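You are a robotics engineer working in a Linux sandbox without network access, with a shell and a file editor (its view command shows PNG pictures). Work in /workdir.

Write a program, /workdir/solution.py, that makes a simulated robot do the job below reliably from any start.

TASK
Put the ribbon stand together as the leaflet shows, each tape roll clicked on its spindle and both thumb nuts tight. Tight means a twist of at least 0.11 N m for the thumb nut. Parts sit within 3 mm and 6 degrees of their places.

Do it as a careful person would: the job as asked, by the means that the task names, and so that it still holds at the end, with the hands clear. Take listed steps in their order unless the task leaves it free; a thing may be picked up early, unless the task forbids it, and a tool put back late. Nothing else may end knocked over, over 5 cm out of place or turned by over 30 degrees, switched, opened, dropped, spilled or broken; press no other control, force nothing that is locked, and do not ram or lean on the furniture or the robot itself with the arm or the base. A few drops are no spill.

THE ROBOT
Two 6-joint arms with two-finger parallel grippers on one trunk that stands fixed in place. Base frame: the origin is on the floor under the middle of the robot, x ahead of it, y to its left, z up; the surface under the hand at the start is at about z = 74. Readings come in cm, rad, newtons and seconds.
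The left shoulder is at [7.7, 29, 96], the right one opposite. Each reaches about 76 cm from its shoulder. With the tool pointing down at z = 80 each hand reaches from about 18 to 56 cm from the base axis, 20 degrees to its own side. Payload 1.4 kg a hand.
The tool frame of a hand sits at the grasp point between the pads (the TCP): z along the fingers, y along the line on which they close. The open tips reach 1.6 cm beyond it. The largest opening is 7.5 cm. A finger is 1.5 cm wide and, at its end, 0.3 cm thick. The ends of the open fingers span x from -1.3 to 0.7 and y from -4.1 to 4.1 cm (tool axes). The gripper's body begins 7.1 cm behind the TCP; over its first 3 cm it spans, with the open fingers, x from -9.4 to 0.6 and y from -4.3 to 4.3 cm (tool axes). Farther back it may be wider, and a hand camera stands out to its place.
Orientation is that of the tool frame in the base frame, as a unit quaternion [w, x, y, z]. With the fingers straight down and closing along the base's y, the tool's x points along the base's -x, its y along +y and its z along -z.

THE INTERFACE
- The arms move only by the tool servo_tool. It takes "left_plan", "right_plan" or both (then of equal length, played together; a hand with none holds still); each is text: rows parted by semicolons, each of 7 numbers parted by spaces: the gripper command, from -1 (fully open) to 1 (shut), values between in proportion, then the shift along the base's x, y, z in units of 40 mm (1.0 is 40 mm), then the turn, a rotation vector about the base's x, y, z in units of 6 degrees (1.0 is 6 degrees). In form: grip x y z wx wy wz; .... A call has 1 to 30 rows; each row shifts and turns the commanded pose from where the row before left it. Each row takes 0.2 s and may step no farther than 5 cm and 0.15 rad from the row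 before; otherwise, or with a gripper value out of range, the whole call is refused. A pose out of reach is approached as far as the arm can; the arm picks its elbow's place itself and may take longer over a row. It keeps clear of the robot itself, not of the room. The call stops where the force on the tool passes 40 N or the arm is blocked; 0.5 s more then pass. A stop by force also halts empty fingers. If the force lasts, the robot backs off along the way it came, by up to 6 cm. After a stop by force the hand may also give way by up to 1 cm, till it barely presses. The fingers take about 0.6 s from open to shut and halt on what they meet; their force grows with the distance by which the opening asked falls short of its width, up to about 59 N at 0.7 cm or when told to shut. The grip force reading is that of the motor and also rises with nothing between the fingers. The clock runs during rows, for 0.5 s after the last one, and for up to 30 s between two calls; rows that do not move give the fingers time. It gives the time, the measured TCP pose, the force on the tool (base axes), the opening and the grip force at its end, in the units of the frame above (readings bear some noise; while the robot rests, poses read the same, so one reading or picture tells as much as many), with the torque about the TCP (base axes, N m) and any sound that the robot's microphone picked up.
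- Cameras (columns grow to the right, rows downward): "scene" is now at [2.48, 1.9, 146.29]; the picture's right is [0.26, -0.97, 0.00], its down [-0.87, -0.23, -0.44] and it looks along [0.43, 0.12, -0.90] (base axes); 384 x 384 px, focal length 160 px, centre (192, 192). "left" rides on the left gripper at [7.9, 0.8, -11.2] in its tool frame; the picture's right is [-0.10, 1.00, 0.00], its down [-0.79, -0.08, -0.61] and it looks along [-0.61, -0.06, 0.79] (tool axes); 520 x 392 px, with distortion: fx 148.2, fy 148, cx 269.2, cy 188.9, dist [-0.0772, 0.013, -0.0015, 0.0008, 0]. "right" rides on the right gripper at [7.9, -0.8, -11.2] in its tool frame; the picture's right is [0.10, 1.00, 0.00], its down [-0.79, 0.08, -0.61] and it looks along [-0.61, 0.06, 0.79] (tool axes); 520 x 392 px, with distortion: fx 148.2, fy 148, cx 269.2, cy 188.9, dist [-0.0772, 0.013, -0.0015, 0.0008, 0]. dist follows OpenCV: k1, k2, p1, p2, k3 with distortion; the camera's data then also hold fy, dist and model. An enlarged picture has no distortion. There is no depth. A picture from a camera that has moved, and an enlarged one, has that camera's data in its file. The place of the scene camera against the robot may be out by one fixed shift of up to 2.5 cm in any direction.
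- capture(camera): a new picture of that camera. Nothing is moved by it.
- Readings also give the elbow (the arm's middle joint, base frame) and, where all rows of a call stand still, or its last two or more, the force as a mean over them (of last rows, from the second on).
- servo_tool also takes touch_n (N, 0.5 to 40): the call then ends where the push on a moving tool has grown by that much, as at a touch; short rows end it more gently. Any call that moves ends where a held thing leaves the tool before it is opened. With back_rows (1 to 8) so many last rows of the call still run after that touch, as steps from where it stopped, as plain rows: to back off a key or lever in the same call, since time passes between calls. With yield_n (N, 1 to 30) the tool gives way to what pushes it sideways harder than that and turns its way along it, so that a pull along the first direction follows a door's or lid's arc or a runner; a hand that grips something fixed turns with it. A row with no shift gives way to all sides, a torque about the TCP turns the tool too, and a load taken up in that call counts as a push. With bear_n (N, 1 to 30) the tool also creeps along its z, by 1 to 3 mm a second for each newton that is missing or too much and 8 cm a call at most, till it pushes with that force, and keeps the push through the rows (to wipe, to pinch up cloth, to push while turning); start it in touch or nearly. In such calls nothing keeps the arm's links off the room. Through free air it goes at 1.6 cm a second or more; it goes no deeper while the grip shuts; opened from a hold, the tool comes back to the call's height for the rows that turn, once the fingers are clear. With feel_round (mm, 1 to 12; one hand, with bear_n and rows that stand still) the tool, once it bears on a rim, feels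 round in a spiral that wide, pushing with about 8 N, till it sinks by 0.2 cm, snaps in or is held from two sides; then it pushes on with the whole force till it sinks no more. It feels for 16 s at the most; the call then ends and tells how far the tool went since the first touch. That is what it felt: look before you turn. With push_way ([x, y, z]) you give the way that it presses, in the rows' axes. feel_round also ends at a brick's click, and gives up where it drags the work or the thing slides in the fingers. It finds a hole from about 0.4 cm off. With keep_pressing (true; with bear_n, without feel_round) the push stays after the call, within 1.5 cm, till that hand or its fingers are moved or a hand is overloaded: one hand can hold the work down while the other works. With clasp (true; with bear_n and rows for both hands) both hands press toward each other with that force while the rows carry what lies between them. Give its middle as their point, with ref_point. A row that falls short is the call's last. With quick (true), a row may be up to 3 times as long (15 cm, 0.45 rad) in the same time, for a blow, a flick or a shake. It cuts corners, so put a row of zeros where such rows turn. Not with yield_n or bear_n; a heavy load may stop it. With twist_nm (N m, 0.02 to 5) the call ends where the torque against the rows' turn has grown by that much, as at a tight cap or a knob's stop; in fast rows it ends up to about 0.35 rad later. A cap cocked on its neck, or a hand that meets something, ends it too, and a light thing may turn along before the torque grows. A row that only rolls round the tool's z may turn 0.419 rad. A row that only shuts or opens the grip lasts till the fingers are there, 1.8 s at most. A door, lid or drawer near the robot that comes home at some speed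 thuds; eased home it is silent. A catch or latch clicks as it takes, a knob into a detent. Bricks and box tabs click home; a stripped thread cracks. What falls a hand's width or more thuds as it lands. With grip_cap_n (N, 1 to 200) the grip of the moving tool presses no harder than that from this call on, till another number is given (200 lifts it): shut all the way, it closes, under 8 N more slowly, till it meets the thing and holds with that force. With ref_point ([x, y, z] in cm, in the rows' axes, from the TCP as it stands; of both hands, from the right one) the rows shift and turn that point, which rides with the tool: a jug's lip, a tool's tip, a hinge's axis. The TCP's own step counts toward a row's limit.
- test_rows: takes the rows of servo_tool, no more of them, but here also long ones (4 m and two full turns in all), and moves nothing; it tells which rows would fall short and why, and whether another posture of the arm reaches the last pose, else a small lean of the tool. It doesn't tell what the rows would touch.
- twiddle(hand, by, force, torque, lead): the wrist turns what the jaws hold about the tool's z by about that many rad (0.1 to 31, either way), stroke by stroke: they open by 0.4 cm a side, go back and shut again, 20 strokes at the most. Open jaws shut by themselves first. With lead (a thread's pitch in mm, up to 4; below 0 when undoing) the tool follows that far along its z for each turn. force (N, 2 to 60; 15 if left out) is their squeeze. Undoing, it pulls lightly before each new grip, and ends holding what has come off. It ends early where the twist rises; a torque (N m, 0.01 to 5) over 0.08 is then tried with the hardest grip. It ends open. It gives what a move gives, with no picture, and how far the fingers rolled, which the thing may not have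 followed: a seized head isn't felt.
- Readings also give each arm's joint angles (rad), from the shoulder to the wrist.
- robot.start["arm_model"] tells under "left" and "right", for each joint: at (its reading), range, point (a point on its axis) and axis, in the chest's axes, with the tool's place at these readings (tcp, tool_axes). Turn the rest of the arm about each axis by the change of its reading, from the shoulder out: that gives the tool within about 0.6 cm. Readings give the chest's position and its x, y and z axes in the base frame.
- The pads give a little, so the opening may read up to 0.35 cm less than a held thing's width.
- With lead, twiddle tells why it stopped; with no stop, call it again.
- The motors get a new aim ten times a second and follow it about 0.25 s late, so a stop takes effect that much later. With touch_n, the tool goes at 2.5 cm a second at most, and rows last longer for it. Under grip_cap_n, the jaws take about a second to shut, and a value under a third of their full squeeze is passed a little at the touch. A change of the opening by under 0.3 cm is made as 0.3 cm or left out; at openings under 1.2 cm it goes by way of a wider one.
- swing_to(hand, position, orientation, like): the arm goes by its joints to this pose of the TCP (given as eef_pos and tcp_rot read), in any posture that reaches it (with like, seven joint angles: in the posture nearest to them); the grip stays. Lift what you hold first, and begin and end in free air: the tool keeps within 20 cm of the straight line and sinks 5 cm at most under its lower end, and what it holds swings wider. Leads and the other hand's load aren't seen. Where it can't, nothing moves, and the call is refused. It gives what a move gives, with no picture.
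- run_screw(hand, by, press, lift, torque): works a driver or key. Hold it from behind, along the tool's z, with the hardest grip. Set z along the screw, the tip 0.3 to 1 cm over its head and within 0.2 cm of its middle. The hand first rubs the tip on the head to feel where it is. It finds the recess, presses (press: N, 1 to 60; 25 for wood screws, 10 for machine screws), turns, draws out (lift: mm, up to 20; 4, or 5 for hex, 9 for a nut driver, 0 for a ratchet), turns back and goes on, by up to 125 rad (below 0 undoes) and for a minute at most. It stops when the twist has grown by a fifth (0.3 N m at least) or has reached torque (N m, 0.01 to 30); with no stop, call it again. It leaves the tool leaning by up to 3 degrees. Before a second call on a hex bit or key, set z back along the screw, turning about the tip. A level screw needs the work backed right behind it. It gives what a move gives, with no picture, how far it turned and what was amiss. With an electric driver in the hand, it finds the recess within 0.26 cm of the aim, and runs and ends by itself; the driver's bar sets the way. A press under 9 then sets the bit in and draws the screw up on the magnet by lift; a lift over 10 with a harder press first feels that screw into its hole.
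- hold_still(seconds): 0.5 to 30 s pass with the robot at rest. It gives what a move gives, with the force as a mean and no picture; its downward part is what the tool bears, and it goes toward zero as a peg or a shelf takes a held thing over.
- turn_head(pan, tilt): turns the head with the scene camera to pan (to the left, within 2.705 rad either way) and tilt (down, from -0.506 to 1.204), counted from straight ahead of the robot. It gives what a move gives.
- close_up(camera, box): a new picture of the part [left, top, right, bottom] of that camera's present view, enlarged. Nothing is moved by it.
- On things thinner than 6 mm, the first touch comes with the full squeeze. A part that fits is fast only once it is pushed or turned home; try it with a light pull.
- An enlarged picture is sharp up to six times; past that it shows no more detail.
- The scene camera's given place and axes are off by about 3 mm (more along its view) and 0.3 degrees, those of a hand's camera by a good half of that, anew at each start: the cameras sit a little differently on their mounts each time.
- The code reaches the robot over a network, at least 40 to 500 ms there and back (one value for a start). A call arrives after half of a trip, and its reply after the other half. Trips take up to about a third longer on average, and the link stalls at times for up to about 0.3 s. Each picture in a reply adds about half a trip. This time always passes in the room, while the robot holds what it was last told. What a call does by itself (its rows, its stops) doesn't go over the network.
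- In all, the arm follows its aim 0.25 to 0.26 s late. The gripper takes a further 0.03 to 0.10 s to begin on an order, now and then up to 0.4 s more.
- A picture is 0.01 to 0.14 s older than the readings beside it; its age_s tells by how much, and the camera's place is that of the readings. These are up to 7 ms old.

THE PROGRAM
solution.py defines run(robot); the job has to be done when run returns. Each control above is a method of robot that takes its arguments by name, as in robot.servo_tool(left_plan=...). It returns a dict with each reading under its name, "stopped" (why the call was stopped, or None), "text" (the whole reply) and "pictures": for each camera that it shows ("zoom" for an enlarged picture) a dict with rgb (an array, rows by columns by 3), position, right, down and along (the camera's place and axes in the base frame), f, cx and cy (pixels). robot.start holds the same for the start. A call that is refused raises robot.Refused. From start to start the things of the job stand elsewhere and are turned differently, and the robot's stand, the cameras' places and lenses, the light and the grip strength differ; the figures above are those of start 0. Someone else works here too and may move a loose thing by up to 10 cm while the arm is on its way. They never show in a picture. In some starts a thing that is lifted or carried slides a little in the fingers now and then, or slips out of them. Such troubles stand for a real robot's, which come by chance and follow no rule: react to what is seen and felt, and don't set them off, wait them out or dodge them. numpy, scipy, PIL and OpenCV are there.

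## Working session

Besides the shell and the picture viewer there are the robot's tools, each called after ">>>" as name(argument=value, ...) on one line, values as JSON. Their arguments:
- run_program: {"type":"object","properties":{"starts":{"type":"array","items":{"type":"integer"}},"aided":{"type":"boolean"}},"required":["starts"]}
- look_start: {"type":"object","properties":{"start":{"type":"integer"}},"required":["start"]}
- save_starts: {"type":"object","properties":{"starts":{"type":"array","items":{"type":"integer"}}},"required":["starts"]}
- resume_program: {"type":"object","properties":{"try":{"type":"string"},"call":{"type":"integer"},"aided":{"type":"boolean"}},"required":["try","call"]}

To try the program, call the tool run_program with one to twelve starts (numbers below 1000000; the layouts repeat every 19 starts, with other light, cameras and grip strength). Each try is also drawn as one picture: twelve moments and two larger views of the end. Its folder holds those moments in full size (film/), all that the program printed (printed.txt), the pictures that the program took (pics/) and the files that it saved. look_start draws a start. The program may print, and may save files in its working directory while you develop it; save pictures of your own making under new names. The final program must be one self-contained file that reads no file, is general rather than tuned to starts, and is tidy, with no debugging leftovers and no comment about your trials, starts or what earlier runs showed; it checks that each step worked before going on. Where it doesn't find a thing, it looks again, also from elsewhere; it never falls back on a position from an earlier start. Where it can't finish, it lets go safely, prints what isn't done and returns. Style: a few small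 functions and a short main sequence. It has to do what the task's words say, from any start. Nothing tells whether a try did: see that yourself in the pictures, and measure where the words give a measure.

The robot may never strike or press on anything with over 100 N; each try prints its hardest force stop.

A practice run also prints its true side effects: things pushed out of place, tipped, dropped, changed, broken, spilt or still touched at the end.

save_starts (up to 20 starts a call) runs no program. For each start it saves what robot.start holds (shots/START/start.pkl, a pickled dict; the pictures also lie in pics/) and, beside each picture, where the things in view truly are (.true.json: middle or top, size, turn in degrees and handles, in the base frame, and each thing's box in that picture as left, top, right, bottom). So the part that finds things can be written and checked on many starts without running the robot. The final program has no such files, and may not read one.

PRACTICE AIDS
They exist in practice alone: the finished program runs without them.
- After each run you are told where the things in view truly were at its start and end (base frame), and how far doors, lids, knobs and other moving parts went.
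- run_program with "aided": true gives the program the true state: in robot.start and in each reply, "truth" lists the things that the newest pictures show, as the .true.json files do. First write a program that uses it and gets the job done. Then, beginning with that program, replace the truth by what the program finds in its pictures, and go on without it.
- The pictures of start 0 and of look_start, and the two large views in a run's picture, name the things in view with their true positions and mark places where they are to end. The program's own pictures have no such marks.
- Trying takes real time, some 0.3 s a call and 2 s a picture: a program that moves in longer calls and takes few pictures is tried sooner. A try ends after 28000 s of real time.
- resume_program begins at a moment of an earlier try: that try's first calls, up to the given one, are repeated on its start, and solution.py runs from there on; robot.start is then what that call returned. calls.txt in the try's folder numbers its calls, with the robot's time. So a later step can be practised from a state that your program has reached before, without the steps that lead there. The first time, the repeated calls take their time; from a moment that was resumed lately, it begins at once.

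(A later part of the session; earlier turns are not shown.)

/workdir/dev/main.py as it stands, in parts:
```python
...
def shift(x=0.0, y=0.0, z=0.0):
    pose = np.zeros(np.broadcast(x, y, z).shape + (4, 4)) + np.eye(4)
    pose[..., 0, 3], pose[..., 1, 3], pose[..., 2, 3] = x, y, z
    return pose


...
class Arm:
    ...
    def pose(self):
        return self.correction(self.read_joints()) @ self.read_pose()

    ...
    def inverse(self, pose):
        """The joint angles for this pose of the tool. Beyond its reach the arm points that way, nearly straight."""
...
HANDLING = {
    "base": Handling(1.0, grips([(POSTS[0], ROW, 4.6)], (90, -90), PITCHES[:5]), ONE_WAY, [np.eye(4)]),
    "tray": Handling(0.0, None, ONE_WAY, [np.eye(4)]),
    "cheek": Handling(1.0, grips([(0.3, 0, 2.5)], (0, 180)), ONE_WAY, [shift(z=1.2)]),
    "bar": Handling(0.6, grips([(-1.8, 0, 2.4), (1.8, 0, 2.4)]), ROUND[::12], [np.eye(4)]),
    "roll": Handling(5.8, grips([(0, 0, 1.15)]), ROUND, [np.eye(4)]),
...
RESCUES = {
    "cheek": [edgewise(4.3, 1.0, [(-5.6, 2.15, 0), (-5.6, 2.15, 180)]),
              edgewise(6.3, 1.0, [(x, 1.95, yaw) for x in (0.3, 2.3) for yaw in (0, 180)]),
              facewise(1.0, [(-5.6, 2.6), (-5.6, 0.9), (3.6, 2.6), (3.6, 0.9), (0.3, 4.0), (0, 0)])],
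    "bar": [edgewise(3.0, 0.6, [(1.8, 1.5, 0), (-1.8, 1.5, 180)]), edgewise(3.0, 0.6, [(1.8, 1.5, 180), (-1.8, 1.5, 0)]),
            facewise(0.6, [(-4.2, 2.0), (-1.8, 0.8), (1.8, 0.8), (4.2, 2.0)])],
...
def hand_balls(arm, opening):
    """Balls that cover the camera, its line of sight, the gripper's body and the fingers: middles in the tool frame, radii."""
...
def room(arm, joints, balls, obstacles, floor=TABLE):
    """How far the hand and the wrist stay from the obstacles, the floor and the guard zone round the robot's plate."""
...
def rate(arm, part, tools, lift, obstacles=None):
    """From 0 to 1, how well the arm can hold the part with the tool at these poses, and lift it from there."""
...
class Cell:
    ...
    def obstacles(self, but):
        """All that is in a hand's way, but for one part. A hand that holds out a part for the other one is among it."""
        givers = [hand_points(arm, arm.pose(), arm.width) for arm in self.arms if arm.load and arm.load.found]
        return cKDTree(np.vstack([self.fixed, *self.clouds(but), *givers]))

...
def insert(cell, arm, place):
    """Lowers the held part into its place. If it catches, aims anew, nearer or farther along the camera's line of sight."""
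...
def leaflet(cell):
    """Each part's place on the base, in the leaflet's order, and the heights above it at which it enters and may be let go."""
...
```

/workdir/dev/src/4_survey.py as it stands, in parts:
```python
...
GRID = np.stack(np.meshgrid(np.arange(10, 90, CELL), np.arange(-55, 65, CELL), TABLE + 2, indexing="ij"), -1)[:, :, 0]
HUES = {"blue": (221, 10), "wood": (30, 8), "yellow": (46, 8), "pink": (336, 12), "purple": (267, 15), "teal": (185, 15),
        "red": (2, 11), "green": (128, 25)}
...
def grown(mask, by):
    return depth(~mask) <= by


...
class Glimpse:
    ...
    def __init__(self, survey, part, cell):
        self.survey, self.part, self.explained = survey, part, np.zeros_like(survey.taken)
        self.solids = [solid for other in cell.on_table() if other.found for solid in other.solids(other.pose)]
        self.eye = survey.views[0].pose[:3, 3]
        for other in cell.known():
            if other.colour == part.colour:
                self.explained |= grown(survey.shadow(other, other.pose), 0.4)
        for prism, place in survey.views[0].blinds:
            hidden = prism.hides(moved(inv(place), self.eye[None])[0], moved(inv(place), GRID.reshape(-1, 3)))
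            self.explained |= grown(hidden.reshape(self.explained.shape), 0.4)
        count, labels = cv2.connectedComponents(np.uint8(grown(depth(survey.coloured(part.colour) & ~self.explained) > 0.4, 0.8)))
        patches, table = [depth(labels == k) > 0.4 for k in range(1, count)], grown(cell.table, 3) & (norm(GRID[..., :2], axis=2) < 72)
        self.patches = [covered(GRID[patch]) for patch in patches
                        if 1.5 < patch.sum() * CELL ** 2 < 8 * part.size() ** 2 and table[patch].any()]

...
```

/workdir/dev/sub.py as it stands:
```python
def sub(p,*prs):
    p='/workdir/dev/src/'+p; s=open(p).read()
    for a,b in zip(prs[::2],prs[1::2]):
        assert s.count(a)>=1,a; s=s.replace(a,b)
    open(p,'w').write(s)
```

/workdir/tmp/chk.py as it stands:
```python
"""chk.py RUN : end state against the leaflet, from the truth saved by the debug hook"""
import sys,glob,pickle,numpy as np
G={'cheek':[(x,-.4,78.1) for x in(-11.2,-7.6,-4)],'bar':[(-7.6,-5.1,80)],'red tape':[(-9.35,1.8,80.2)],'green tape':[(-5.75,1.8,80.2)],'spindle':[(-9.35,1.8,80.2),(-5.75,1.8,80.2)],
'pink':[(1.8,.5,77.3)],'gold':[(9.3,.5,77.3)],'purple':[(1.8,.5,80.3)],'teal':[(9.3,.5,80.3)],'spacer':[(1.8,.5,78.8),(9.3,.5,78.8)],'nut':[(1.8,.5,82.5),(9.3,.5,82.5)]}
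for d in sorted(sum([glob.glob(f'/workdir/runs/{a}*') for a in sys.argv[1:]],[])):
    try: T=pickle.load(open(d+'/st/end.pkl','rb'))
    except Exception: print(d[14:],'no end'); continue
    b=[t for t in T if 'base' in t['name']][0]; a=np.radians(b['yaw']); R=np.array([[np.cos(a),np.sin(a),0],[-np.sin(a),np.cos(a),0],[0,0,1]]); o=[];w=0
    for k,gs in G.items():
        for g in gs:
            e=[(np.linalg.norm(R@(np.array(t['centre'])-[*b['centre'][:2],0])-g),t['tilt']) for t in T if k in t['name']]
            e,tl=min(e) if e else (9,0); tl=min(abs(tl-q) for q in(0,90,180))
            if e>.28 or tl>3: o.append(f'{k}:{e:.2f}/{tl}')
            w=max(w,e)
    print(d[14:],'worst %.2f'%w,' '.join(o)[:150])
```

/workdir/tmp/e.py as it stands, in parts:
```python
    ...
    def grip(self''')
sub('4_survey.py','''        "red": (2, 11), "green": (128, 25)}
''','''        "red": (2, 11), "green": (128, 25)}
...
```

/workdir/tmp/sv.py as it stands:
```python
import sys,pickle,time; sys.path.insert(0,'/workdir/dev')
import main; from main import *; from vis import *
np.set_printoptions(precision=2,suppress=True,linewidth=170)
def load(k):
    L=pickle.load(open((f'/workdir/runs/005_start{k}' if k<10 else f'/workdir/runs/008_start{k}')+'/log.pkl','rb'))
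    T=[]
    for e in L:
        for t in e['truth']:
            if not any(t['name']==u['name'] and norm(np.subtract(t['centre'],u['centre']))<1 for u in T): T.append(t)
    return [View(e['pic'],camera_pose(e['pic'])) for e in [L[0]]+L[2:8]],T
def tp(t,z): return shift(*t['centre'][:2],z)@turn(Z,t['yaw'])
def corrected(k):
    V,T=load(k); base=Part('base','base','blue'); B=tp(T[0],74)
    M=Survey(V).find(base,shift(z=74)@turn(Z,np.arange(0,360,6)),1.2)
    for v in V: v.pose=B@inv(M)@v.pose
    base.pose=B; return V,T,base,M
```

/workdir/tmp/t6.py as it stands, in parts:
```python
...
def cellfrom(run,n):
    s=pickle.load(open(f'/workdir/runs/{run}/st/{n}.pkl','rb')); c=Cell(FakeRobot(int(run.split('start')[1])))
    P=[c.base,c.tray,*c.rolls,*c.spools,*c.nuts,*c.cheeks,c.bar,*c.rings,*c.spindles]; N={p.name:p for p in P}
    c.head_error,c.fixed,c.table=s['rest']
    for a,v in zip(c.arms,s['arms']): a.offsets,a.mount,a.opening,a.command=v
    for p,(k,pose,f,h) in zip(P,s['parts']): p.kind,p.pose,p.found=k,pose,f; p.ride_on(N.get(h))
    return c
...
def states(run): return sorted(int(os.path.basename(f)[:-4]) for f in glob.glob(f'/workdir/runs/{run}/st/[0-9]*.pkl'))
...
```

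View /workdir/tmp/a.png

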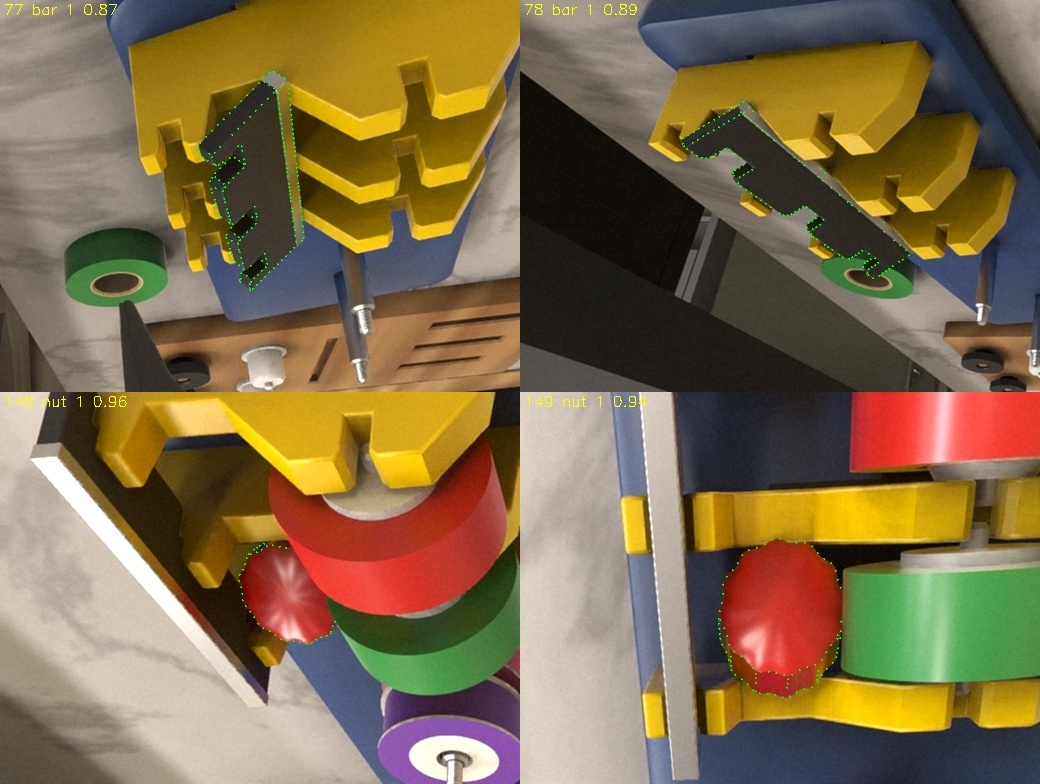

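```bash
cd /workdir/tmp; cat > t9.py <<'P'
from t6 import *
import importlib
for run,name in (('046_start503','bar 1'),('046_start510','bar 1'),('046_start500','nut 1')):
    c=cellfrom(run,states(run)[-1]); part=[p for p in leaflet(c) if p.name==name][0]; print(run,part.found)
    for H in [HANDLING[part.kind]]+RESCUES[part.kind]:
      for arm in c.arms:
        T=(part.pose@H.turns[:,None]@H.grips).reshape(-1,4,4); ok=rate(arm,part,T,3)>0.05
        if ok.any(): print(H.width,arm.side,ok.sum(),*[np.sort(room(arm,arm.inverse(shift(z=.4)@T[ok]),hand_balls(arm,H.width+e),c.obstacles(part)))[::-1][:2].round(2) for e in (1.8,1.0)],end=' | ')
    print()
P
python3 t9.py
```

```text
046_start503 True
3.0 left 5 [-0.16 -0.24] [-0.15 -0.2 ] | 3.0 left 5 [-0.18 -0.22] [-0.18 -0.19] | 0.6 left 10 [0.12 0.02] [0.12 0.06] | 0.6 right 9 [-0.1  -0.13] [0.09 0.09] | 
046_start510 True
0.6 left 4 [-0.29 -0.29] [-0.06 -0.15] | 
046_start500 True
2.9 left 107 [-0.24 -0.26] [-0.24 -0.25] | 2.9 right 35 [-0.24 -0.28] [-0.26 -0.27] | 2.9 left 5 [-0.28 -0.29] [-0.35 -0.35] | 2.9 right 8 [-0.28 -0.29] [-0.35 -0.35] | 2.9 left 3 [-0.39 -0.48] [-0.22 -0.25] | 2.9 right 7 [-0.2  -0.29] [-0.22 -0.25] | 2.9 right 5 [-0.21 -0.28] [-0.21 -0.33] | 2.9 left 2 [-0.3  -0.52] [-0.31 -0.69] | 2.9 right 2 [-1.49 -2.09] [-1.49 -2.09] | 2.9 left 5 [-0.18 -0.42] [-0.25 -0.33] | 2.9 right 2 [-0.52 -0.62] [-0.6  -0.81] | 
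```

```bash
cd /workdir; python3 - <<'P'
import sys; sys.path.insert(0,'dev')
from sub import sub
sub('4_survey.py','grown(cell.table, 3) & (norm(GRID[..., :2], axis=2) < 72)','grown(cell.table, 3) & WITHIN_REACH',
'HUES = {','WITHIN_REACH = norm(abs(GRID[..., :2]) - (6, 30), axis=2) < 76\nHUES = {')
P
mv dev/DROPS dev/DROPS.off; mv dev/NONUTS dev/NONUTS.off; sh dev/build.sh; python3 -c "import solution"
```

```text
(no output)
```

>>> run_program(starts=[513,514,515,516,517,518,519,520,521,522,523,524])

```text
start 513: the program ran to its end; ended at 1812 s after 1171 calls; force stops 0; side effects: none; picture: runs/047_start513/film.png
truly, at the start (base frame, cm): ribbon stand base middle [43.7, 15.2, 78.3], turned 15.0 degrees; stand cheek middle [49.6, -10.6, 77.7], turned -90.0 degrees; stand cheek middle [49.5, -14.8, 77.7], turned -90.0 degrees; stand cheek middle [49.5, -19.0, 77.7], turned -90.0 degrees; tear bar middle [40.9, -15.7, 76.5], turned -90.0 degrees; tape spindle middle [36.2, -11.7, 77.0], turned -90.0 degrees; tape spindle middle [36.1, -19.2, 77.0], turned -90.0 degrees; pink ribbon spool middle [35.5, 44.8, 75.1], turned 28.0 degrees; gold ribbon spool middle [26.4, 33.9, 75.1], turned -58.0 degrees; purple ribbon spool middle [54.9, 37.1, 75.1], turned 141.0 degrees; teal ribbon spool middle [42.3, 32.5, 75.1], turned 143.0 degrees; spacer ring middle [30.2, -11.6, 77.0], turned -90.0 degrees; spacer ring middle [30.1, -19.1, 77.0], turned -90.0 degrees; red tape roll middle [23.2, 19.1, 74.9], turned -91.0 degrees; green tape roll middle [20.7, -3.2, 74.9], turned -67.0 degrees; thumb nut middle [30.8, 0.9, 74.9], turned -21.0 degrees
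truly, at the end (base frame, cm): ribbon stand base middle [41.2, 15.0, 78.3], turned 26.0 degrees; stand cheek middle [31.3, 9.8, 78.1], turned 26.0 degrees; stand cheek middle [34.5, 11.4, 78.1], turned 26.0 degrees; stand cheek middle [37.8, 12.9, 78.1], turned 26.0 degrees; tear bar middle [36.5, 7.2, 80.0], turned -155.0 degrees; tape spindle middle [32.0, 12.6, 80.2], turned -64.0 degrees; tape spindle middle [35.3, 14.2, 80.2], turned -65.0 degrees; pink ribbon spool middle [42.6, 16.2, 77.3], turned -66.0 degrees; gold ribbon spool middle [49.3, 19.4, 77.3], turned -76.0 degrees; purple ribbon spool middle [42.6, 16.2, 80.3], turned 31.0 degrees; teal ribbon spool middle [49.3, 19.5, 80.3], turned 48.0 degrees; spacer ring middle [42.6, 16.2, 78.8], turned -36.0 degrees; spacer ring middle [49.3, 19.4, 78.8], turned -79.0 degrees; red tape roll middle [32.0, 12.6, 80.2], turned 116.0 degrees; green tape roll middle [35.3, 14.2, 80.2], turned 115.0 degrees; thumb nut middle [49.3, 19.4, 82.5], turned 26.0 degrees
Setback: the green roll is not where it was.
Setback: the green roll is not where it was.
Setback: the green roll is not where it was.
Setback: the ring 1 is not where it was.
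The ribbon stand is put together.

start 514: the program ran to its end; ended at 1189 s after 964 calls; force stops 0; side effects: none; picture: runs/047_start514/film.png
truly, at the start (base frame, cm): ribbon stand base middle [39.5, -0.5, 78.3], turned -92.0 degrees; stand cheek middle [49.0, -20.7, 77.7], turned -94.0 degrees; stand cheek middle [48.7, -24.8, 77.7], turned -94.0 degrees; stand cheek middle [48.3, -29.0, 77.7], turned -94.0 degrees; tear bar middle [40.0, -25.2, 76.5], turned -94.0 degrees; tape spindle middle [35.5, -20.8, 77.0], turned -94.0 degrees; tape spindle middle [35.0, -28.3, 77.0], turned -94.0 degrees; pink ribbon spool middle [24.7, 20.1, 75.1], turned -43.0 degrees; gold ribbon spool middle [53.8, 17.6, 75.1], turned -79.0 degrees; purple ribbon spool middle [41.9, 23.0, 75.1], turned -143.0 degrees; teal ribbon spool middle [41.4, 32.5, 75.1], turned 16.0 degrees; spacer ring middle [29.5, -20.4, 77.0], turned -94.0 degrees; spacer ring middle [29.0, -27.9, 77.0], turned -94.0 degrees; red tape roll middle [26.9, 8.4, 74.9], turned -87.0 degrees; green tape roll middle [26.4, -8.9, 74.9], turned -110.0 degrees; thumb nut middle [55.1, 9.7, 74.9], turned 99.0 degrees
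truly, at the end (base frame, cm): ribbon stand base middle [39.5, -0.6, 78.3], turned -92.0 degrees; stand cheek middle [39.6, 10.6, 78.1], turned -92.0 degrees; stand cheek middle [39.4, 7.0, 78.1], turned -92.0 degrees; stand cheek middle [39.2, 3.4, 78.1], turned -93.0 degrees; tear bar middle [34.8, 7.2, 80.0], turned 88.0 degrees; tape spindle middle [41.7, 8.8, 80.2], turned 178.0 degrees; tape spindle middle [41.6, 5.2, 80.2], turned 177.0 degrees; pink ribbon spool middle [39.8, -2.4, 77.3], turned 150.0 degrees; gold ribbon spool middle [39.6, -9.8, 77.3], turned -155.0 degrees; purple ribbon spool middle [39.8, -2.4, 80.3], turned -83.0 degrees; teal ribbon spool middle [39.6, -9.8, 80.3], turned -47.0 degrees; spacer ring middle [39.9, -2.3, 78.8], turned -123.0 degrees; spacer ring middle [39.6, -9.8, 78.8], turned -137.0 degrees; red tape roll middle [41.7, 8.8, 80.2], turned 178.0 degrees; green tape roll middle [41.6, 5.2, 80.2], turned 177.0 degrees; thumb nut middle [39.9, -2.4, 82.5], turned 27.0 degrees
Setback: the right arm was stopped on its way.
The ribbon stand is put together.

start 515: the program ran to its end; ended at 1366 s after 1211 calls; force stops 0; side effects: none; picture: runs/047_start515/film.png
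truly, at the start (base frame, cm): ribbon stand base middle [53.6, 4.8, 78.3], turned -47.0 degrees; stand cheek middle [53.2, -15.3, 77.7], turned -93.0 degrees; stand cheek middle [53.0, -19.5, 77.7], turned -93.0 degrees; stand cheek middle [52.7, -23.7, 77.7], turned -93.0 degrees; tear bar middle [44.3, -20.1, 76.5], turned -93.0 degrees; tape spindle middle [39.7, -15.8, 77.0], turned -93.0 degrees; tape spindle middle [39.3, -23.3, 77.0], turned -93.0 degrees; pink ribbon spool middle [38.0, 27.9, 75.1], turned 139.0 degrees; gold ribbon spool middle [45.2, 37.7, 75.1], turned -94.0 degrees; purple ribbon spool middle [71.3, 36.5, 75.1], turned 111.0 degrees; teal ribbon spool middle [58.2, 30.5, 75.1], turned -55.0 degrees; spacer ring middle [33.7, -15.5, 77.0], turned -93.0 degrees; spacer ring middle [33.3, -23.0, 77.0], turned -93.0 degrees; red tape roll middle [33.5, 3.1, 74.9], turned -86.0 degrees; green tape roll middle [35.0, -5.7, 74.9], turned 90.0 degrees; thumb nut middle [34.7, 11.7, 74.9], turned -72.0 degrees
truly, at the end (base frame, cm): ribbon stand base middle [38.6, 16.0, 78.3], turned -16.0 degrees; stand cheek middle [27.8, 18.8, 78.1], turned -16.0 degrees; stand cheek middle [31.3, 17.8, 78.1], turned -16.0 degrees; stand cheek middle [34.7, 16.8, 78.1], turned -16.0 degrees; tear bar middle [30.0, 13.4, 80.0], turned 164.0 degrees; tape spindle middle [30.2, 20.4, 80.2], turned -106.0 degrees; tape spindle middle [33.7, 19.3, 80.2], turned -106.0 degrees; pink ribbon spool middle [40.5, 16.0, 77.3], turned 79.0 degrees; gold ribbon spool middle [47.7, 13.9, 77.3], turned -122.0 degrees; purple ribbon spool middle [40.5, 16.0, 80.3], turned 51.0 degrees; teal ribbon spool middle [47.6, 13.9, 80.3], turned -10.0 degrees; spacer ring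 middle [40.5, 16.0, 78.8], turned 14.0 degrees; spacer ring middle [47.7, 14.0, 78.8], turned -1.0 degrees; red tape roll middle [30.2, 20.4, 80.2], turned -106.0 degrees; green tape roll middle [33.7, 19.3, 80.2], turned 74.0 degrees; thumb nut middle [40.5, 16.0, 82.5], turned -75.0 degrees
Setback: the gold spool is not where it was.
The ribbon stand is put together.

start 516: the program ran to its end; ended at 1263 s after 1009 calls; force stops 0; side effects: none; picture: runs/047_start516/film.png
truly, at the start (base frame, cm): ribbon stand base middle [40.5, 6.0, 78.3], turned -90.0 degrees; stand cheek middle [44.5, -14.2, 77.7], turned -87.0 degrees; stand cheek middle [44.7, -18.4, 77.7], turned -87.0 degrees; stand cheek middle [44.9, -22.6, 77.7], turned -87.0 degrees; tear bar middle [36.2, -19.7, 76.5], turned -87.0 degrees; tape spindle middle [31.2, -16.0, 77.0], turned -87.0 degrees; tape spindle middle [31.5, -23.5, 77.0], turned -87.0 degrees; pink ribbon spool middle [41.8, 25.6, 75.1], turned 112.0 degrees; gold ribbon spool middle [48.2, 35.6, 75.1], turned 55.0 degrees; purple ribbon spool middle [26.4, 25.9, 75.1], turned 65.0 degrees; teal ribbon spool middle [26.1, 35.2, 75.1], turned 58.0 degrees; spacer ring middle [25.2, -16.2, 77.0], turned -87.0 degrees; spacer ring middle [25.5, -23.7, 77.0], turned -87.0 degrees; red tape roll middle [24.9, 11.1, 74.9], turned 41.0 degrees; green tape roll middle [20.6, 0.4, 74.9], turned -110.0 degrees; thumb nut middle [53.1, 9.9, 74.9], turned -113.0 degrees
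truly, at the end (base frame, cm): ribbon stand base middle [40.5, 6.0, 78.3], turned -90.0 degrees; stand cheek middle [40.1, 17.2, 78.1], turned -90.0 degrees; stand cheek middle [40.1, 13.6, 78.1], turned -90.0 degrees; stand cheek middle [40.1, 10.0, 78.1], turned -90.0 degrees; tear bar middle [35.5, 13.6, 80.0], turned -90.0 degrees; tape spindle middle [42.3, 15.3, 80.2], turned 180.0 degrees; tape spindle middle [42.3, 11.8, 80.2], turned -180.0 degrees; pink ribbon spool middle [40.9, 4.3, 77.3], turned -7.0 degrees; gold ribbon spool middle [41.0, -3.2, 77.3], turned -81.0 degrees; purple ribbon spool middle [40.9, 4.2, 80.3], turned -24.0 degrees; teal ribbon spool middle [40.9, -3.3, 80.3], turned -40.0 degrees; spacer ring middle [41.0, 4.3, 78.8], turned -180.0 degrees; spacer ring middle [41.0, -3.2, 78.8], turned 77.0 degrees; red tape roll middle [42.3, 15.3, 80.2], turned 0.0 degrees; green tape roll middle [42.3, 11.8, 80.2], turned -180.0 degrees; thumb nut middle [40.9, -3.2, 82.5], turned -135.0 degrees
Setback: the fingers don't get down to the green roll.
Setback: the fingers don't get down to the green roll.
The ribbon stand is put together.

start 517: the program ran to its end; ended at 1248 s after 1099 calls; force stops 0; side effects: none; picture: runs/047_start517/film.png
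truly, at the start (base frame, cm): ribbon stand base middle [55.6, 12.4, 78.3], turned -91.0 degrees; stand cheek middle [58.4, -6.3, 77.7], turned -85.0 degrees; stand cheek middle [58.8, -10.5, 77.7], turned -85.0 degrees; stand cheek middle [59.1, -14.6, 77.7], turned -85.0 degrees; tear bar middle [50.3, -12.2, 76.5], turned -85.0 degrees; tape spindle middle [45.2, -8.6, 77.0], turned -85.0 degrees; tape spindle middle [45.8, -16.1, 77.0], turned -85.0 degrees; pink ribbon spool middle [73.9, 37.3, 75.1], turned -79.0 degrees; gold ribbon spool middle [64.6, 35.5, 75.1], turned 151.0 degrees; purple ribbon spool middle [51.8, 34.5, 75.1], turned 138.0 degrees; teal ribbon spool middle [70.0, 26.0, 75.1], turned 150.0 degrees; spacer ring middle [39.2, -9.2, 77.0], turned -85.0 degrees; spacer ring middle [39.8, -16.6, 77.0], turned -85.0 degrees; red tape roll middle [41.3, 13.3, 74.9], turned -12.0 degrees; green tape roll middle [70.5, 6.7, 74.9], turned -146.0 degrees; thumb nut middle [35.3, 20.1, 74.9], turned 178.0 degrees
truly, at the end (base frame, cm): ribbon stand base middle [37.6, 12.1, 78.3], turned -84.0 degrees; stand cheek middle [36.0, 23.2, 78.1], turned -84.0 degrees; stand cheek middle [36.4, 19.6, 78.1], turned -84.0 degrees; stand cheek middle [36.7, 16.0, 78.1], turned -84.0 degrees; tear bar middle [31.8, 19.2, 80.0], turned -84.0 degrees; tape spindle middle [38.4, 21.6, 80.2], turned -174.0 degrees; tape spindle middle [38.7, 18.1, 80.2], turned -173.0 degrees; pink ribbon spool middle [38.2, 10.4, 77.3], turned -26.0 degrees; gold ribbon spool middle [39.0, 3.0, 77.3], turned -159.0 degrees; purple ribbon spool middle [38.2, 10.4, 80.3], turned 130.0 degrees; teal ribbon spool middle [39.1, 2.9, 80.3], turned 41.0 degrees; spacer ring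 middle [38.3, 10.3, 78.8], turned -54.0 degrees; spacer ring middle [39.1, 2.9, 78.8], turned -114.0 degrees; red tape roll middle [38.4, 21.6, 80.2], turned -174.0 degrees; green tape roll middle [38.7, 18.1, 80.2], turned -173.0 degrees; thumb nut middle [39.1, 3.0, 82.5], turned -129.0 degrees
The ribbon stand is put together.

start 518: the program ran to its end; ended at 1457 s after 1114 calls; force stops 0; side effects: none; picture: runs/047_start518/film.png
truly, at the start (base frame, cm): ribbon stand base middle [51.8, -4.1, 78.3], turned -91.0 degrees; stand cheek middle [54.3, -24.1, 77.7], turned -90.0 degrees; stand cheek middle [54.3, -28.3, 77.7], turned -90.0 degrees; stand cheek middle [54.3, -32.5, 77.7], turned -90.0 degrees; tear bar middle [45.7, -29.3, 76.5], turned -90.0 degrees; tape spindle middle [40.9, -25.4, 77.0], turned -90.0 degrees; tape spindle middle [40.9, -32.9, 77.0], turned -90.0 degrees; pink ribbon spool middle [59.4, 27.2, 75.1], turned 154.0 degrees; gold ribbon spool middle [48.4, 21.0, 75.1], turned -63.0 degrees; purple ribbon spool middle [37.8, 9.3, 75.1], turned 91.0 degrees; teal ribbon spool middle [63.8, 17.7, 75.1], turned 172.0 degrees; spacer ring middle [34.9, -25.4, 77.0], turned -90.0 degrees; spacer ring middle [34.9, -32.9, 77.0], turned -90.0 degrees; red tape roll middle [31.4, -3.0, 74.9], turned 176.0 degrees; green tape roll middle [33.1, -13.5, 74.9], turned -32.0 degrees; thumb nut middle [38.9, 21.7, 74.9], turned -161.0 degrees
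truly, at the end (base frame, cm): ribbon stand base middle [43.5, -5.6, 78.3], turned -88.0 degrees; stand cheek middle [42.8, 5.6, 78.1], turned -88.0 degrees; stand cheek middle [42.9, 2.0, 78.1], turned -88.0 degrees; stand cheek middle [43.0, -1.6, 78.1], turned -89.0 degrees; tear bar middle [38.3, 1.8, 80.0], turned -88.0 degrees; tape spindle middle [45.0, 3.8, 80.2], turned -178.0 degrees; tape spindle middle [45.1, 0.3, 80.2], turned -178.0 degrees; pink ribbon spool middle [44.2, -7.4, 77.3], turned 109.0 degrees; gold ribbon spool middle [44.3, -14.7, 77.3], turned -20.0 degrees; purple ribbon spool middle [44.1, -7.4, 80.3], turned 156.0 degrees; teal ribbon spool middle [44.3, -14.8, 80.3], turned 128.0 degrees; spacer ring middle [44.1, -7.3, 78.8], turned -57.0 degrees; spacer ring middle [44.3, -14.7, 78.8], turned -59.0 degrees; red tape roll middle [45.0, 3.8, 80.2], turned 2.0 degrees; green tape roll middle [45.1, 0.3, 80.2], turned -178.0 degrees; thumb nut middle [44.1, -7.4, 82.5], turned -102.0 degrees
The ribbon stand is put together.

start 519: the program ran to its end; ended at 1268 s after 1050 calls; force stops 0; side effects: none; picture: runs/047_start519/film.png
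truly, at the start (base frame, cm): ribbon stand base middle [40.5, 1.0, 78.3], turned -90.0 degrees; stand cheek middle [47.3, -17.5, 77.7], turned -91.0 degrees; stand cheek middle [47.3, -21.7, 77.7], turned -91.0 degrees; stand cheek middle [47.2, -25.9, 77.7], turned -91.0 degrees; tear bar middle [38.7, -22.6, 76.5], turned -91.0 degrees; tape spindle middle [33.9, -18.5, 77.0], turned -91.0 degrees; tape spindle middle [33.8, -26.0, 77.0], turned -91.0 degrees; pink ribbon spool middle [44.6, 23.5, 75.1], turned 146.0 degrees; gold ribbon spool middle [55.8, 7.8, 75.1], turned 173.0 degrees; purple ribbon spool middle [34.7, 31.4, 75.1], turned 113.0 degrees; teal ribbon spool middle [60.9, 29.7, 75.1], turned -2.0 degrees; spacer ring middle [27.9, -18.4, 77.0], turned -91.0 degrees; spacer ring middle [27.8, -25.9, 77.0], turned -91.0 degrees; red tape roll middle [22.4, 26.8, 74.9], turned -89.0 degrees; green tape roll middle [23.8, 2.8, 74.9], turned -83.0 degrees; thumb nut middle [36.5, 19.2, 74.9], turned 82.0 degrees
truly, at the end (base frame, cm): ribbon stand base middle [40.5, 1.0, 78.3], turned -90.0 degrees; stand cheek middle [40.1, 12.2, 78.1], turned -90.0 degrees; stand cheek middle [40.1, 8.6, 78.1], turned -90.0 degrees; stand cheek middle [40.1, 5.0, 78.1], turned -90.0 degrees; tear bar middle [35.5, 8.6, 80.0], turned -90.0 degrees; tape spindle middle [42.3, 10.4, 80.2], turned -179.0 degrees; tape spindle middle [42.3, 6.8, 80.2], turned -180.0 degrees; pink ribbon spool middle [41.0, -0.8, 77.3], turned 40.0 degrees; gold ribbon spool middle [41.0, -8.2, 77.3], turned 157.0 degrees; purple ribbon spool middle [41.0, -0.8, 80.3], turned 69.0 degrees; teal ribbon spool middle [41.0, -8.2, 80.3], turned -91.0 degrees; spacer ring middle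 [41.1, -0.7, 78.8], turned -30.0 degrees; spacer ring middle [41.0, -8.2, 78.8], turned 47.0 degrees; red tape roll middle [42.3, 10.4, 80.2], turned 1.0 degrees; green tape roll middle [42.3, 6.8, 80.2], turned -180.0 degrees; thumb nut middle [41.0, -8.2, 82.5], turned -44.0 degrees
Setback: the red roll is not where it was.
The ribbon stand is put together.

start 520: the program ran to its end; ended at 1233 s after 1100 calls; force stops 0; side effects: none; picture: runs/047_start520/film.png
truly, at the start (base frame, cm): ribbon stand base middle [45.8, -0.1, 78.3], turned -92.0 degrees; stand cheek middle [54.0, -20.0, 77.7], turned -95.0 degrees; stand cheek middle [53.6, -24.2, 77.7], turned -95.0 degrees; stand cheek middle [53.2, -28.4, 77.7], turned -95.0 degrees; tear bar middle [44.9, -24.4, 76.5], turned -95.0 degrees; tape spindle middle [40.5, -19.9, 77.0], turned -95.0 degrees; tape spindle middle [39.8, -27.4, 77.0], turned -95.0 degrees; pink ribbon spool middle [40.1, 24.5, 75.1], turned -161.0 degrees; gold ribbon spool middle [34.6, 36.4, 75.1], turned 63.0 degrees; purple ribbon spool middle [53.1, 26.9, 75.1], turned 60.0 degrees; teal ribbon spool middle [61.7, 9.8, 75.1], turned -132.0 degrees; spacer ring middle [34.6, -19.4, 77.0], turned -95.0 degrees; spacer ring middle [33.9, -26.9, 77.0], turned -95.0 degrees; red tape roll middle [31.8, 5.1, 74.9], turned -154.0 degrees; green tape roll middle [31.4, -5.3, 74.9], turned -87.0 degrees; thumb nut middle [29.5, 15.4, 74.9], turned 15.0 degrees
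truly, at the end (base frame, cm): ribbon stand base middle [35.5, 1.2, 78.3], turned -104.0 degrees; stand cheek middle [37.9, 12.2, 78.1], turned -104.0 degrees; stand cheek middle [36.9, 8.7, 78.1], turned -104.0 degrees; stand cheek middle [36.1, 5.2, 78.1], turned -104.0 degrees; tear bar middle [32.5, 9.8, 80.0], turned -104.0 degrees; tape spindle middle [39.6, 9.9, 80.2], turned 166.0 degrees; tape spindle middle [38.7, 6.5, 80.2], turned 166.0 degrees; pink ribbon spool middle [35.6, -0.7, 77.3], turned 157.0 degrees; gold ribbon spool middle [33.8, -7.9, 77.3], turned -114.0 degrees; purple ribbon spool middle [35.6, -0.6, 80.3], turned 16.0 degrees; teal ribbon spool middle [33.8, -7.8, 80.3], turned 126.0 degrees; spacer ring middle [35.5, -0.7, 78.8], turned -75.0 degrees; spacer ring middle [33.7, -7.9, 78.8], turned -89.0 degrees; red tape roll middle [39.6, 9.9, 80.2], turned 166.0 degrees; green tape roll middle [38.7, 6.5, 80.2], turned 166.0 degrees; thumb nut middle [33.7, -7.8, 82.5], turned -74.0 degrees
The ribbon stand is put together.

start 521: the program ran to its end; ended at 1382 s after 1111 calls; force stops 0; side effects: none; picture: runs/047_start521/film.png
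truly, at the start (base frame, cm): ribbon stand base middle [52.8, 0.1, 78.3], turned 2.0 degrees; stand cheek middle [55.4, -12.1, 77.7], turned -86.0 degrees; stand cheek middle [55.7, -16.3, 77.7], turned -86.0 degrees; stand cheek middle [56.0, -20.4, 77.7], turned -86.0 degrees; tear bar middle [47.2, -17.9, 76.5], turned -86.0 degrees; tape spindle middle [42.1, -14.2, 77.0], turned -86.0 degrees; tape spindle middle [42.7, -21.7, 77.0], turned -86.0 degrees; pink ribbon spool middle [67.0, 25.6, 75.1], turned -93.0 degrees; gold ribbon spool middle [45.1, 23.3, 75.1], turned 173.0 degrees; purple ribbon spool middle [33.7, 31.3, 75.1], turned 116.0 degrees; teal ribbon spool middle [47.8, 33.4, 75.1], turned 56.0 degrees; spacer ring middle [36.1, -14.7, 77.0], turned -86.0 degrees; spacer ring middle [36.7, -22.2, 77.0], turned -86.0 degrees; red tape roll middle [37.2, 14.2, 74.9], turned 134.0 degrees; green tape roll middle [51.8, 14.6, 74.9], turned -112.0 degrees; thumb nut middle [34.2, 6.5, 74.9], turned 62.0 degrees
truly, at the end (base frame, cm): ribbon stand base middle [38.2, 10.1, 78.3], turned 11.0 degrees; stand cheek middle [27.3, 7.6, 78.1], turned 11.0 degrees; stand cheek middle [30.9, 8.3, 78.1], turned 11.0 degrees; stand cheek middle [34.4, 9.0, 78.1], turned 11.0 degrees; tear bar middle [31.8, 3.8, 80.0], turned -169.0 degrees; tape spindle middle [28.7, 10.0, 80.2], turned -79.0 degrees; tape spindle middle [32.2, 10.8, 80.2], turned -79.0 degrees; pink ribbon spool middle [40.0, 11.0, 77.3], turned -124.0 degrees; gold ribbon spool middle [47.2, 12.4, 77.3], turned -144.0 degrees; purple ribbon spool middle [39.9, 10.9, 80.3], turned 132.0 degrees; teal ribbon spool middle [47.2, 12.4, 80.3], turned 70.0 degrees; spacer ring middle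 [39.8, 11.0, 78.8], turned -82.0 degrees; spacer ring middle [47.2, 12.5, 78.8], turned -4.0 degrees; red tape roll middle [28.7, 10.0, 80.2], turned -79.0 degrees; green tape roll middle [32.2, 10.8, 80.2], turned 101.0 degrees; thumb nut middle [39.9, 11.0, 82.5], turned 131.0 degrees
The ribbon stand is put together.

start 522: the program ran to its end; ended at 1405 s after 1005 calls; force stops 0; side effects: none; picture: runs/047_start522/film.png
truly, at the start (base frame, cm): ribbon stand base middle [45.5, 6.0, 78.3], turned -90.0 degrees; stand cheek middle [48.3, -12.4, 77.7], turned -90.0 degrees; stand cheek middle [48.3, -16.6, 77.7], turned -90.0 degrees; stand cheek middle [48.3, -20.8, 77.7], turned -90.0 degrees; tear bar middle [39.7, -17.6, 76.5], turned -90.0 degrees; tape spindle middle [34.9, -13.6, 77.0], turned -90.0 degrees; tape spindle middle [34.9, -21.1, 77.0], turned -90.0 degrees; pink ribbon spool middle [60.2, 30.2, 75.1], turned -136.0 degrees; gold ribbon spool middle [25.3, 33.5, 75.1], turned -57.0 degrees; purple ribbon spool middle [34.4, 36.0, 75.1], turned -96.0 degrees; teal ribbon spool middle [50.7, 25.6, 75.1], turned -83.0 degrees; spacer ring middle [28.9, -13.6, 77.0], turned -90.0 degrees; spacer ring middle [28.9, -21.1, 77.0], turned -90.0 degrees; red tape roll middle [31.2, 11.1, 74.9], turned -102.0 degrees; green tape roll middle [25.8, 0.5, 74.9], turned -144.0 degrees; thumb nut middle [55.3, 0.5, 74.9], turned 88.0 degrees
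truly, at the end (base frame, cm): ribbon stand base middle [36.2, 7.8, 78.3], turned -81.0 degrees; stand cheek middle [34.1, 18.8, 78.1], turned -81.0 degrees; stand cheek middle [34.6, 15.2, 78.1], turned -81.0 degrees; stand cheek middle [35.2, 11.6, 78.1], turned -81.0 degrees; tear bar middle [30.1, 14.5, 80.0], turned -81.0 degrees; tape spindle middle [36.6, 17.2, 80.2], turned -171.0 degrees; tape spindle middle [37.1, 13.7, 80.2], turned -171.0 degrees; pink ribbon spool middle [36.9, 6.1, 77.3], turned 98.0 degrees; gold ribbon spool middle [38.2, -1.3, 77.3], turned 179.0 degrees; purple ribbon spool middle [36.9, 6.1, 80.3], turned -176.0 degrees; teal ribbon spool middle [38.1, -1.2, 80.3], turned -96.0 degrees; spacer ring middle [36.9, 6.1, 78.8], turned -171.0 degrees; spacer ring middle [38.2, -1.2, 78.8], turned 86.0 degrees; red tape roll middle [36.6, 17.2, 80.2], turned -171.0 degrees; green tape roll middle [37.1, 13.7, 80.2], turned -171.0 degrees; thumb nut middle [37.0, 6.1, 82.5], turned 56.0 degrees
Setback: the nut 2 is not where it was.
The ribbon stand is put together.

start 523: the program ran to its end; ended at 1414 s after 1182 calls; force stops 0; side effects: none; picture: runs/047_start523/film.png
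truly, at the start (base frame, cm): ribbon stand base middle [50.5, 1.0, 78.3], turned -90.0 degrees; stand cheek middle [56.5, -17.9, 77.7], turned -92.0 degrees; stand cheek middle [56.4, -22.1, 77.7], turned -92.0 degrees; stand cheek middle [56.3, -26.3, 77.7], turned -92.0 degrees; tear bar middle [47.8, -22.9, 76.5], turned -92.0 degrees; tape spindle middle [43.1, -18.7, 77.0], turned -92.0 degrees; tape spindle middle [42.9, -26.2, 77.0], turned -92.0 degrees; pink ribbon spool middle [57.9, 20.5, 75.1], turned -101.0 degrees; gold ribbon spool middle [38.3, 19.1, 75.1], turned -168.0 degrees; purple ribbon spool middle [42.3, 29.4, 75.1], turned -162.0 degrees; teal ribbon spool middle [53.7, 29.9, 75.1], turned 73.0 degrees; spacer ring middle [37.1, -18.6, 77.0], turned -92.0 degrees; spacer ring middle [36.9, -26.1, 77.0], turned -92.0 degrees; red tape roll middle [31.6, 0.4, 74.9], turned -1.0 degrees; green tape roll middle [32.6, -9.4, 74.9], turned -85.0 degrees; thumb nut middle [61.0, 10.8, 74.9], turned -114.0 degrees
truly, at the end (base frame, cm): ribbon stand base middle [37.9, 12.5, 78.3], turned -70.0 degrees; stand cheek middle [33.9, 23.1, 78.9], turned -70.0 degrees; stand cheek middle [35.0, 19.5, 78.2], turned -71.0 degrees; stand cheek middle [36.2, 16.1, 78.1], turned -71.0 degrees; tear bar middle [30.6, 18.0, 80.2], turned -70.0 degrees; tape spindle middle [36.5, 21.8, 80.2], turned -161.0 degrees; tape spindle middle [37.7, 18.5, 80.2], turned -160.0 degrees; pink ribbon spool middle [39.0, 10.9, 77.3], turned -159.0 degrees; gold ribbon spool middle [41.5, 4.0, 77.3], turned -117.0 degrees; purple ribbon spool middle [39.0, 10.9, 80.3], turned 125.0 degrees; teal ribbon spool middle [41.5, 3.9, 80.3], turned -129.0 degrees; spacer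 ring middle [39.0, 10.9, 78.8], turned -88.0 degrees; spacer ring middle [41.5, 4.0, 78.8], turned -114.0 degrees; red tape roll middle [36.5, 21.8, 80.2], turned 19.0 degrees; green tape roll middle [37.7, 18.5, 80.2], turned -160.0 degrees; thumb nut middle [41.5, 4.0, 82.5], turned 171.0 degrees
Setback: the base is not where it was.
The ribbon stand is put together.

start 524: the program ran to its end; ended at 1361 s after 1142 calls; force stops 0; side effects: none; picture: runs/047_start524/film.png
truly, at the start (base frame, cm): ribbon stand base middle [44.3, 5.0, 78.3], turned -91.0 degrees; stand cheek middle [46.5, -13.9, 77.7], turned -93.0 degrees; stand cheek middle [46.3, -18.0, 77.7], turned -93.0 degrees; stand cheek middle [46.1, -22.2, 77.7], turned -93.0 degrees; tear bar middle [37.7, -18.6, 76.5], turned -93.0 degrees; tape spindle middle [33.1, -14.4, 77.0], turned -93.0 degrees; tape spindle middle [32.7, -21.9, 77.0], turned -93.0 degrees; pink ribbon spool middle [63.4, 35.7, 75.1], turned 66.0 degrees; gold ribbon spool middle [46.9, 25.7, 75.1], turned -165.0 degrees; purple ribbon spool middle [29.3, 16.0, 75.1], turned 158.0 degrees; teal ribbon spool middle [58.0, 3.3, 75.1], turned -55.0 degrees; spacer ring middle [27.1, -14.1, 77.0], turned -93.0 degrees; spacer ring middle [26.7, -21.6, 77.0], turned -93.0 degrees; red tape roll middle [34.6, 25.3, 74.9], turned 0.0 degrees; green tape roll middle [27.8, 0.7, 74.9], turned 172.0 degrees; thumb nut middle [26.1, 25.6, 74.9], turned -100.0 degrees
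truly, at the end (base frame, cm): ribbon stand base middle [40.1, 7.5, 78.3], turned -92.0 degrees; stand cheek middle [40.4, 18.8, 78.9], turned -92.0 degrees; stand cheek middle [40.0, 15.1, 78.2], turned -93.0 degrees; stand cheek middle [39.8, 11.5, 78.1], turned -93.0 degrees; tear bar middle [35.4, 15.4, 80.2], turned -92.0 degrees; tape spindle middle [42.3, 16.7, 80.2], turned 177.0 degrees; tape spindle middle [42.2, 13.2, 80.2], turned 177.0 degrees; pink ribbon spool middle [40.5, 5.7, 77.3], turned 104.0 degrees; gold ribbon spool middle [40.3, -1.7, 77.3], turned -2.0 degrees; purple ribbon spool middle [40.5, 5.7, 80.3], turned 154.0 degrees; teal ribbon spool middle [40.3, -1.7, 80.3], turned -31.0 degrees; spacer ring middle [40.5, 5.8, 78.8], turned 24.0 degrees; spacer ring middle [40.3, -1.6, 78.8], turned -107.0 degrees; red tape roll middle [42.3, 16.7, 80.2], turned 177.0 degrees; green tape roll middle [42.2, 13.2, 80.2], turned -3.0 degrees; thumb nut middle [40.2, -1.7, 82.5], turned -62.0 degrees
The ribbon stand is put together.
```

```bash
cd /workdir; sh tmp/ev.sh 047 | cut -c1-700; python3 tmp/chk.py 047
```

```text
## 047_start513
[82 cheek 1] off[0.41, 0.0] [149 cheek 3] 169 SLID cheek 3 [ 0. -0.5 -0.1 -2.5 -1.3 0.2] [348 green] 352 FAIL:the green roll is not where it was RECOG green roll q [1.9 1.9 1.9 1.7] #92 [19. -11.7 75. ] tilt 1 390 FAIL:the green roll is not where it was RECOG green roll q [1.9 1.8 1.8 1.7] #99 [19. -12. 75.] tilt 1 snap 508 FAIL:the green roll is not where it was RECOG green roll q [1.9 1.8 1.8 1.7] #118 [49.7 8.4 75.7] tilt 15 [692 ring 1] 702 FAIL:the ring 1 is not where it was RECOG ring 1 q [1.7 1.7 1.7 0.9] #152 [29.5 -11.5 77. ] tilt 34 w [1158 retire] END 1806.2
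## 047_start514
[152 bar 1] w w [296 green] w snap 392 STOP:the held thing left the tool 393 FAIL:the right arm was stopped on its way RECOG green roll q [1.9 1.6 1.6 1.6] #76 [52.4 -6.3 77.1] tilt 90 w [952 retire] END 1187.0
## 047_start515
[40 site_base] T:body arm can't take that RECOG nut 2 q [1.9 1.8 1.8 1.5] #16 [26.7 28.1 74.9] tilt 3 [150 cheek 1] w w w w w [239 cheek 2] w w w w [357 bar 1] w w w w 435 SLID bar 1 [-0.7 0.2 -0.7 2.5 6.9 0. ] w [702 gold] 711 FAIL:the gold spool is not where it was RECOG gold spool q [1.9 1.9 1.8 1.8] #128 [38.5 42.6 75. ] tilt 0 [772 ring 1] 797 SLID ring 1 [ 0.1 -0. -0.1 -10.8 -5.6 -0.1] [1198 retire] END 1365.8
## 047_start516
[128 cheek 3] w w w w [335 green] snap T:body 389 FAIL:the fingers don't get down to the green roll T:body 409 FAIL:the fingers don't get down to the green roll [997 retire] END 1260.6
## 047_start517
[1087 retire] END 1246.6
## 047_start518
[405 green] snap w [768 teal] w w w w [1102 retire] END 1453.8
## 047_start519
[115 cheek 3] w w w w [257 red] 260 FAIL:the red roll is not where it was RECOG red roll q [1.9 1.9 1.9 1.7] #49 [20.2 20. 75. ] tilt 1 snap 398 SLID red roll [ 0.1 -0. -1.7 -2.3 0.2 -0.7] w w [1038 retire] END 1266.6
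## 047_start520
[792 nut 1] 819 SLID nut 1 [ 0.3 -0.5 0.3 1.1 0.1 -1. ] w w w w [1088 retire] END 1232.5
## 047_start521
[169 cheek 1] 197 SLID cheek 1 [ 0.3 -0.2 0.3 -0.5 -0.4 0.2] [262 cheek 3] 284 SLID cheek 3 [ 0.5 -0.3 -0. -1.9 -1.3 -0. ] [1098 retire] END 1379.7
## 047_start522
[41 site_base] 75 FAIL:the nut 2 is not where it was RECOG nut 2 q [1.9 1.8 1.8 1.8] #18 [36.9 26.5 74.7] tilt 0 [993 retire] END 1401.5
## 047_start523
[143 cheek 1] 165 SLID cheek 1 [-0.4 -0.4 0. 0.5 -0.7 -0.2] w w 202 SLID cheek 1 [-0.4 0.1 -0.9 -4. 9.1 1.9] off[0.39, 0.0] [210 cheek 2] 229 SLID cheek 2 [-0.6 -0.4 0. -1.4 1.5 -0.3] off[0.42, 0.0] [286 bar 1] w w w w w [417 red] snap 498 FAIL:the base is not where it was [1168 retire] END 1411.5
## 047_start524
[80 cheek 1] 112 SLID cheek 1 [-0.5 -0. -1.4 2.3 13.1 -1.9] 121 SLID cheek 1 [-0.8 0.3 0.4 -1.3 4.8 1.5] w off[0.69, 0.0] [183 cheek 3] 204 SLID cheek 3 [-0.3 -0.2 0.4 -0.6 -0.8 -0.3] [223 bar 1] w w w w w w w w w [359 red] snap w w w w off[0.53, 0.0] [883 nut 1] w w [1130 retire] END 1359.0Traceback (most recent call last):
  File "/workdir/tmp/chk.py", line 8, in <module>
    b=[t for t in T if 'base' in t['name']][0]; a=np.radians(b['yaw']); R=np.array([[np.cos(a),np.sin(a),0],[-np.sin(a),np.cos(a),0],[0,0,1]]); o=[];w=0
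      ~~~~~~~~~~~~~~~~~~~~~~~~~~~~~~~~~~~~~^^^
IndexError: list index out of range
```

```bash
cd /workdir; cat tmp/lg.sh; grep -n "=====" runs/047_start524/out.txt | head -12; grep -n "=====" runs/047_start523/out.txt | head -12
```

```text
#!/bin/sh
# lg.sh RUN_START from to [width]
awk -v a=$2 -v b=$3 '$1>=a && $1<=b' /workdir/runs/$1/out.txt | sed -E 's/^ *([0-9]+) +[0-9.]+ +/\1 /; s/ +/ /g; s/\[ /[/g; s/ \]/]/g; s/([-[ ])0\./\1./g; s/ lead \[\. \. \. \. \. \.\]//; s/hand out of reach, approached as far as the arm can//' | cut -c1-${4:-170}
1:   0    0.0  ===== 1 g real 0
27:  32   51.9  ===== 2 g real 58
31:  40   57.6  ===== 3 site_base  real 71
45:  80  100.3  ===== 4 install cheek 1  real 117
82: 141  166.2  ===== 5 install cheek 2  real 192
104: 183  210.0  ===== 6 install cheek 3  real 233
131: 223  248.4  ===== 7 install bar 1  real 270
198: 359  407.0  ===== 8 install red roll  real 456
313: 522  606.9  ===== 9 install green roll  real 661
368: 627  727.0  ===== 10 install pink spool  real 764
389: 680  779.2  ===== 11 install gold spool  real 806
410: 724  823.7  ===== 12 install ring 1  real 847
1:   0    0.0  ===== 1 g real 0
27:  36   57.8  ===== 2 g real 61
31:  44   64.0  ===== 3 site_base  real 76
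59: 143  183.8  ===== 4 install cheek 1  real 196
97: 210  261.4  ===== 5 install cheek 2  real 270
123: 248  300.3  ===== 6 install cheek 3  real 312
149: 286  339.7  ===== 7 install bar 1  real 350
194: 417  496.0  ===== 8 install red roll  real 507
282: 554  649.9  ===== 9 install green roll  real 657
337: 656  762.8  ===== 10 install pink spool  real 757
358: 699  805.6  ===== 11 install gold spool  real 794
379: 740  846.6  ===== 12 install ring 1  real 835
```

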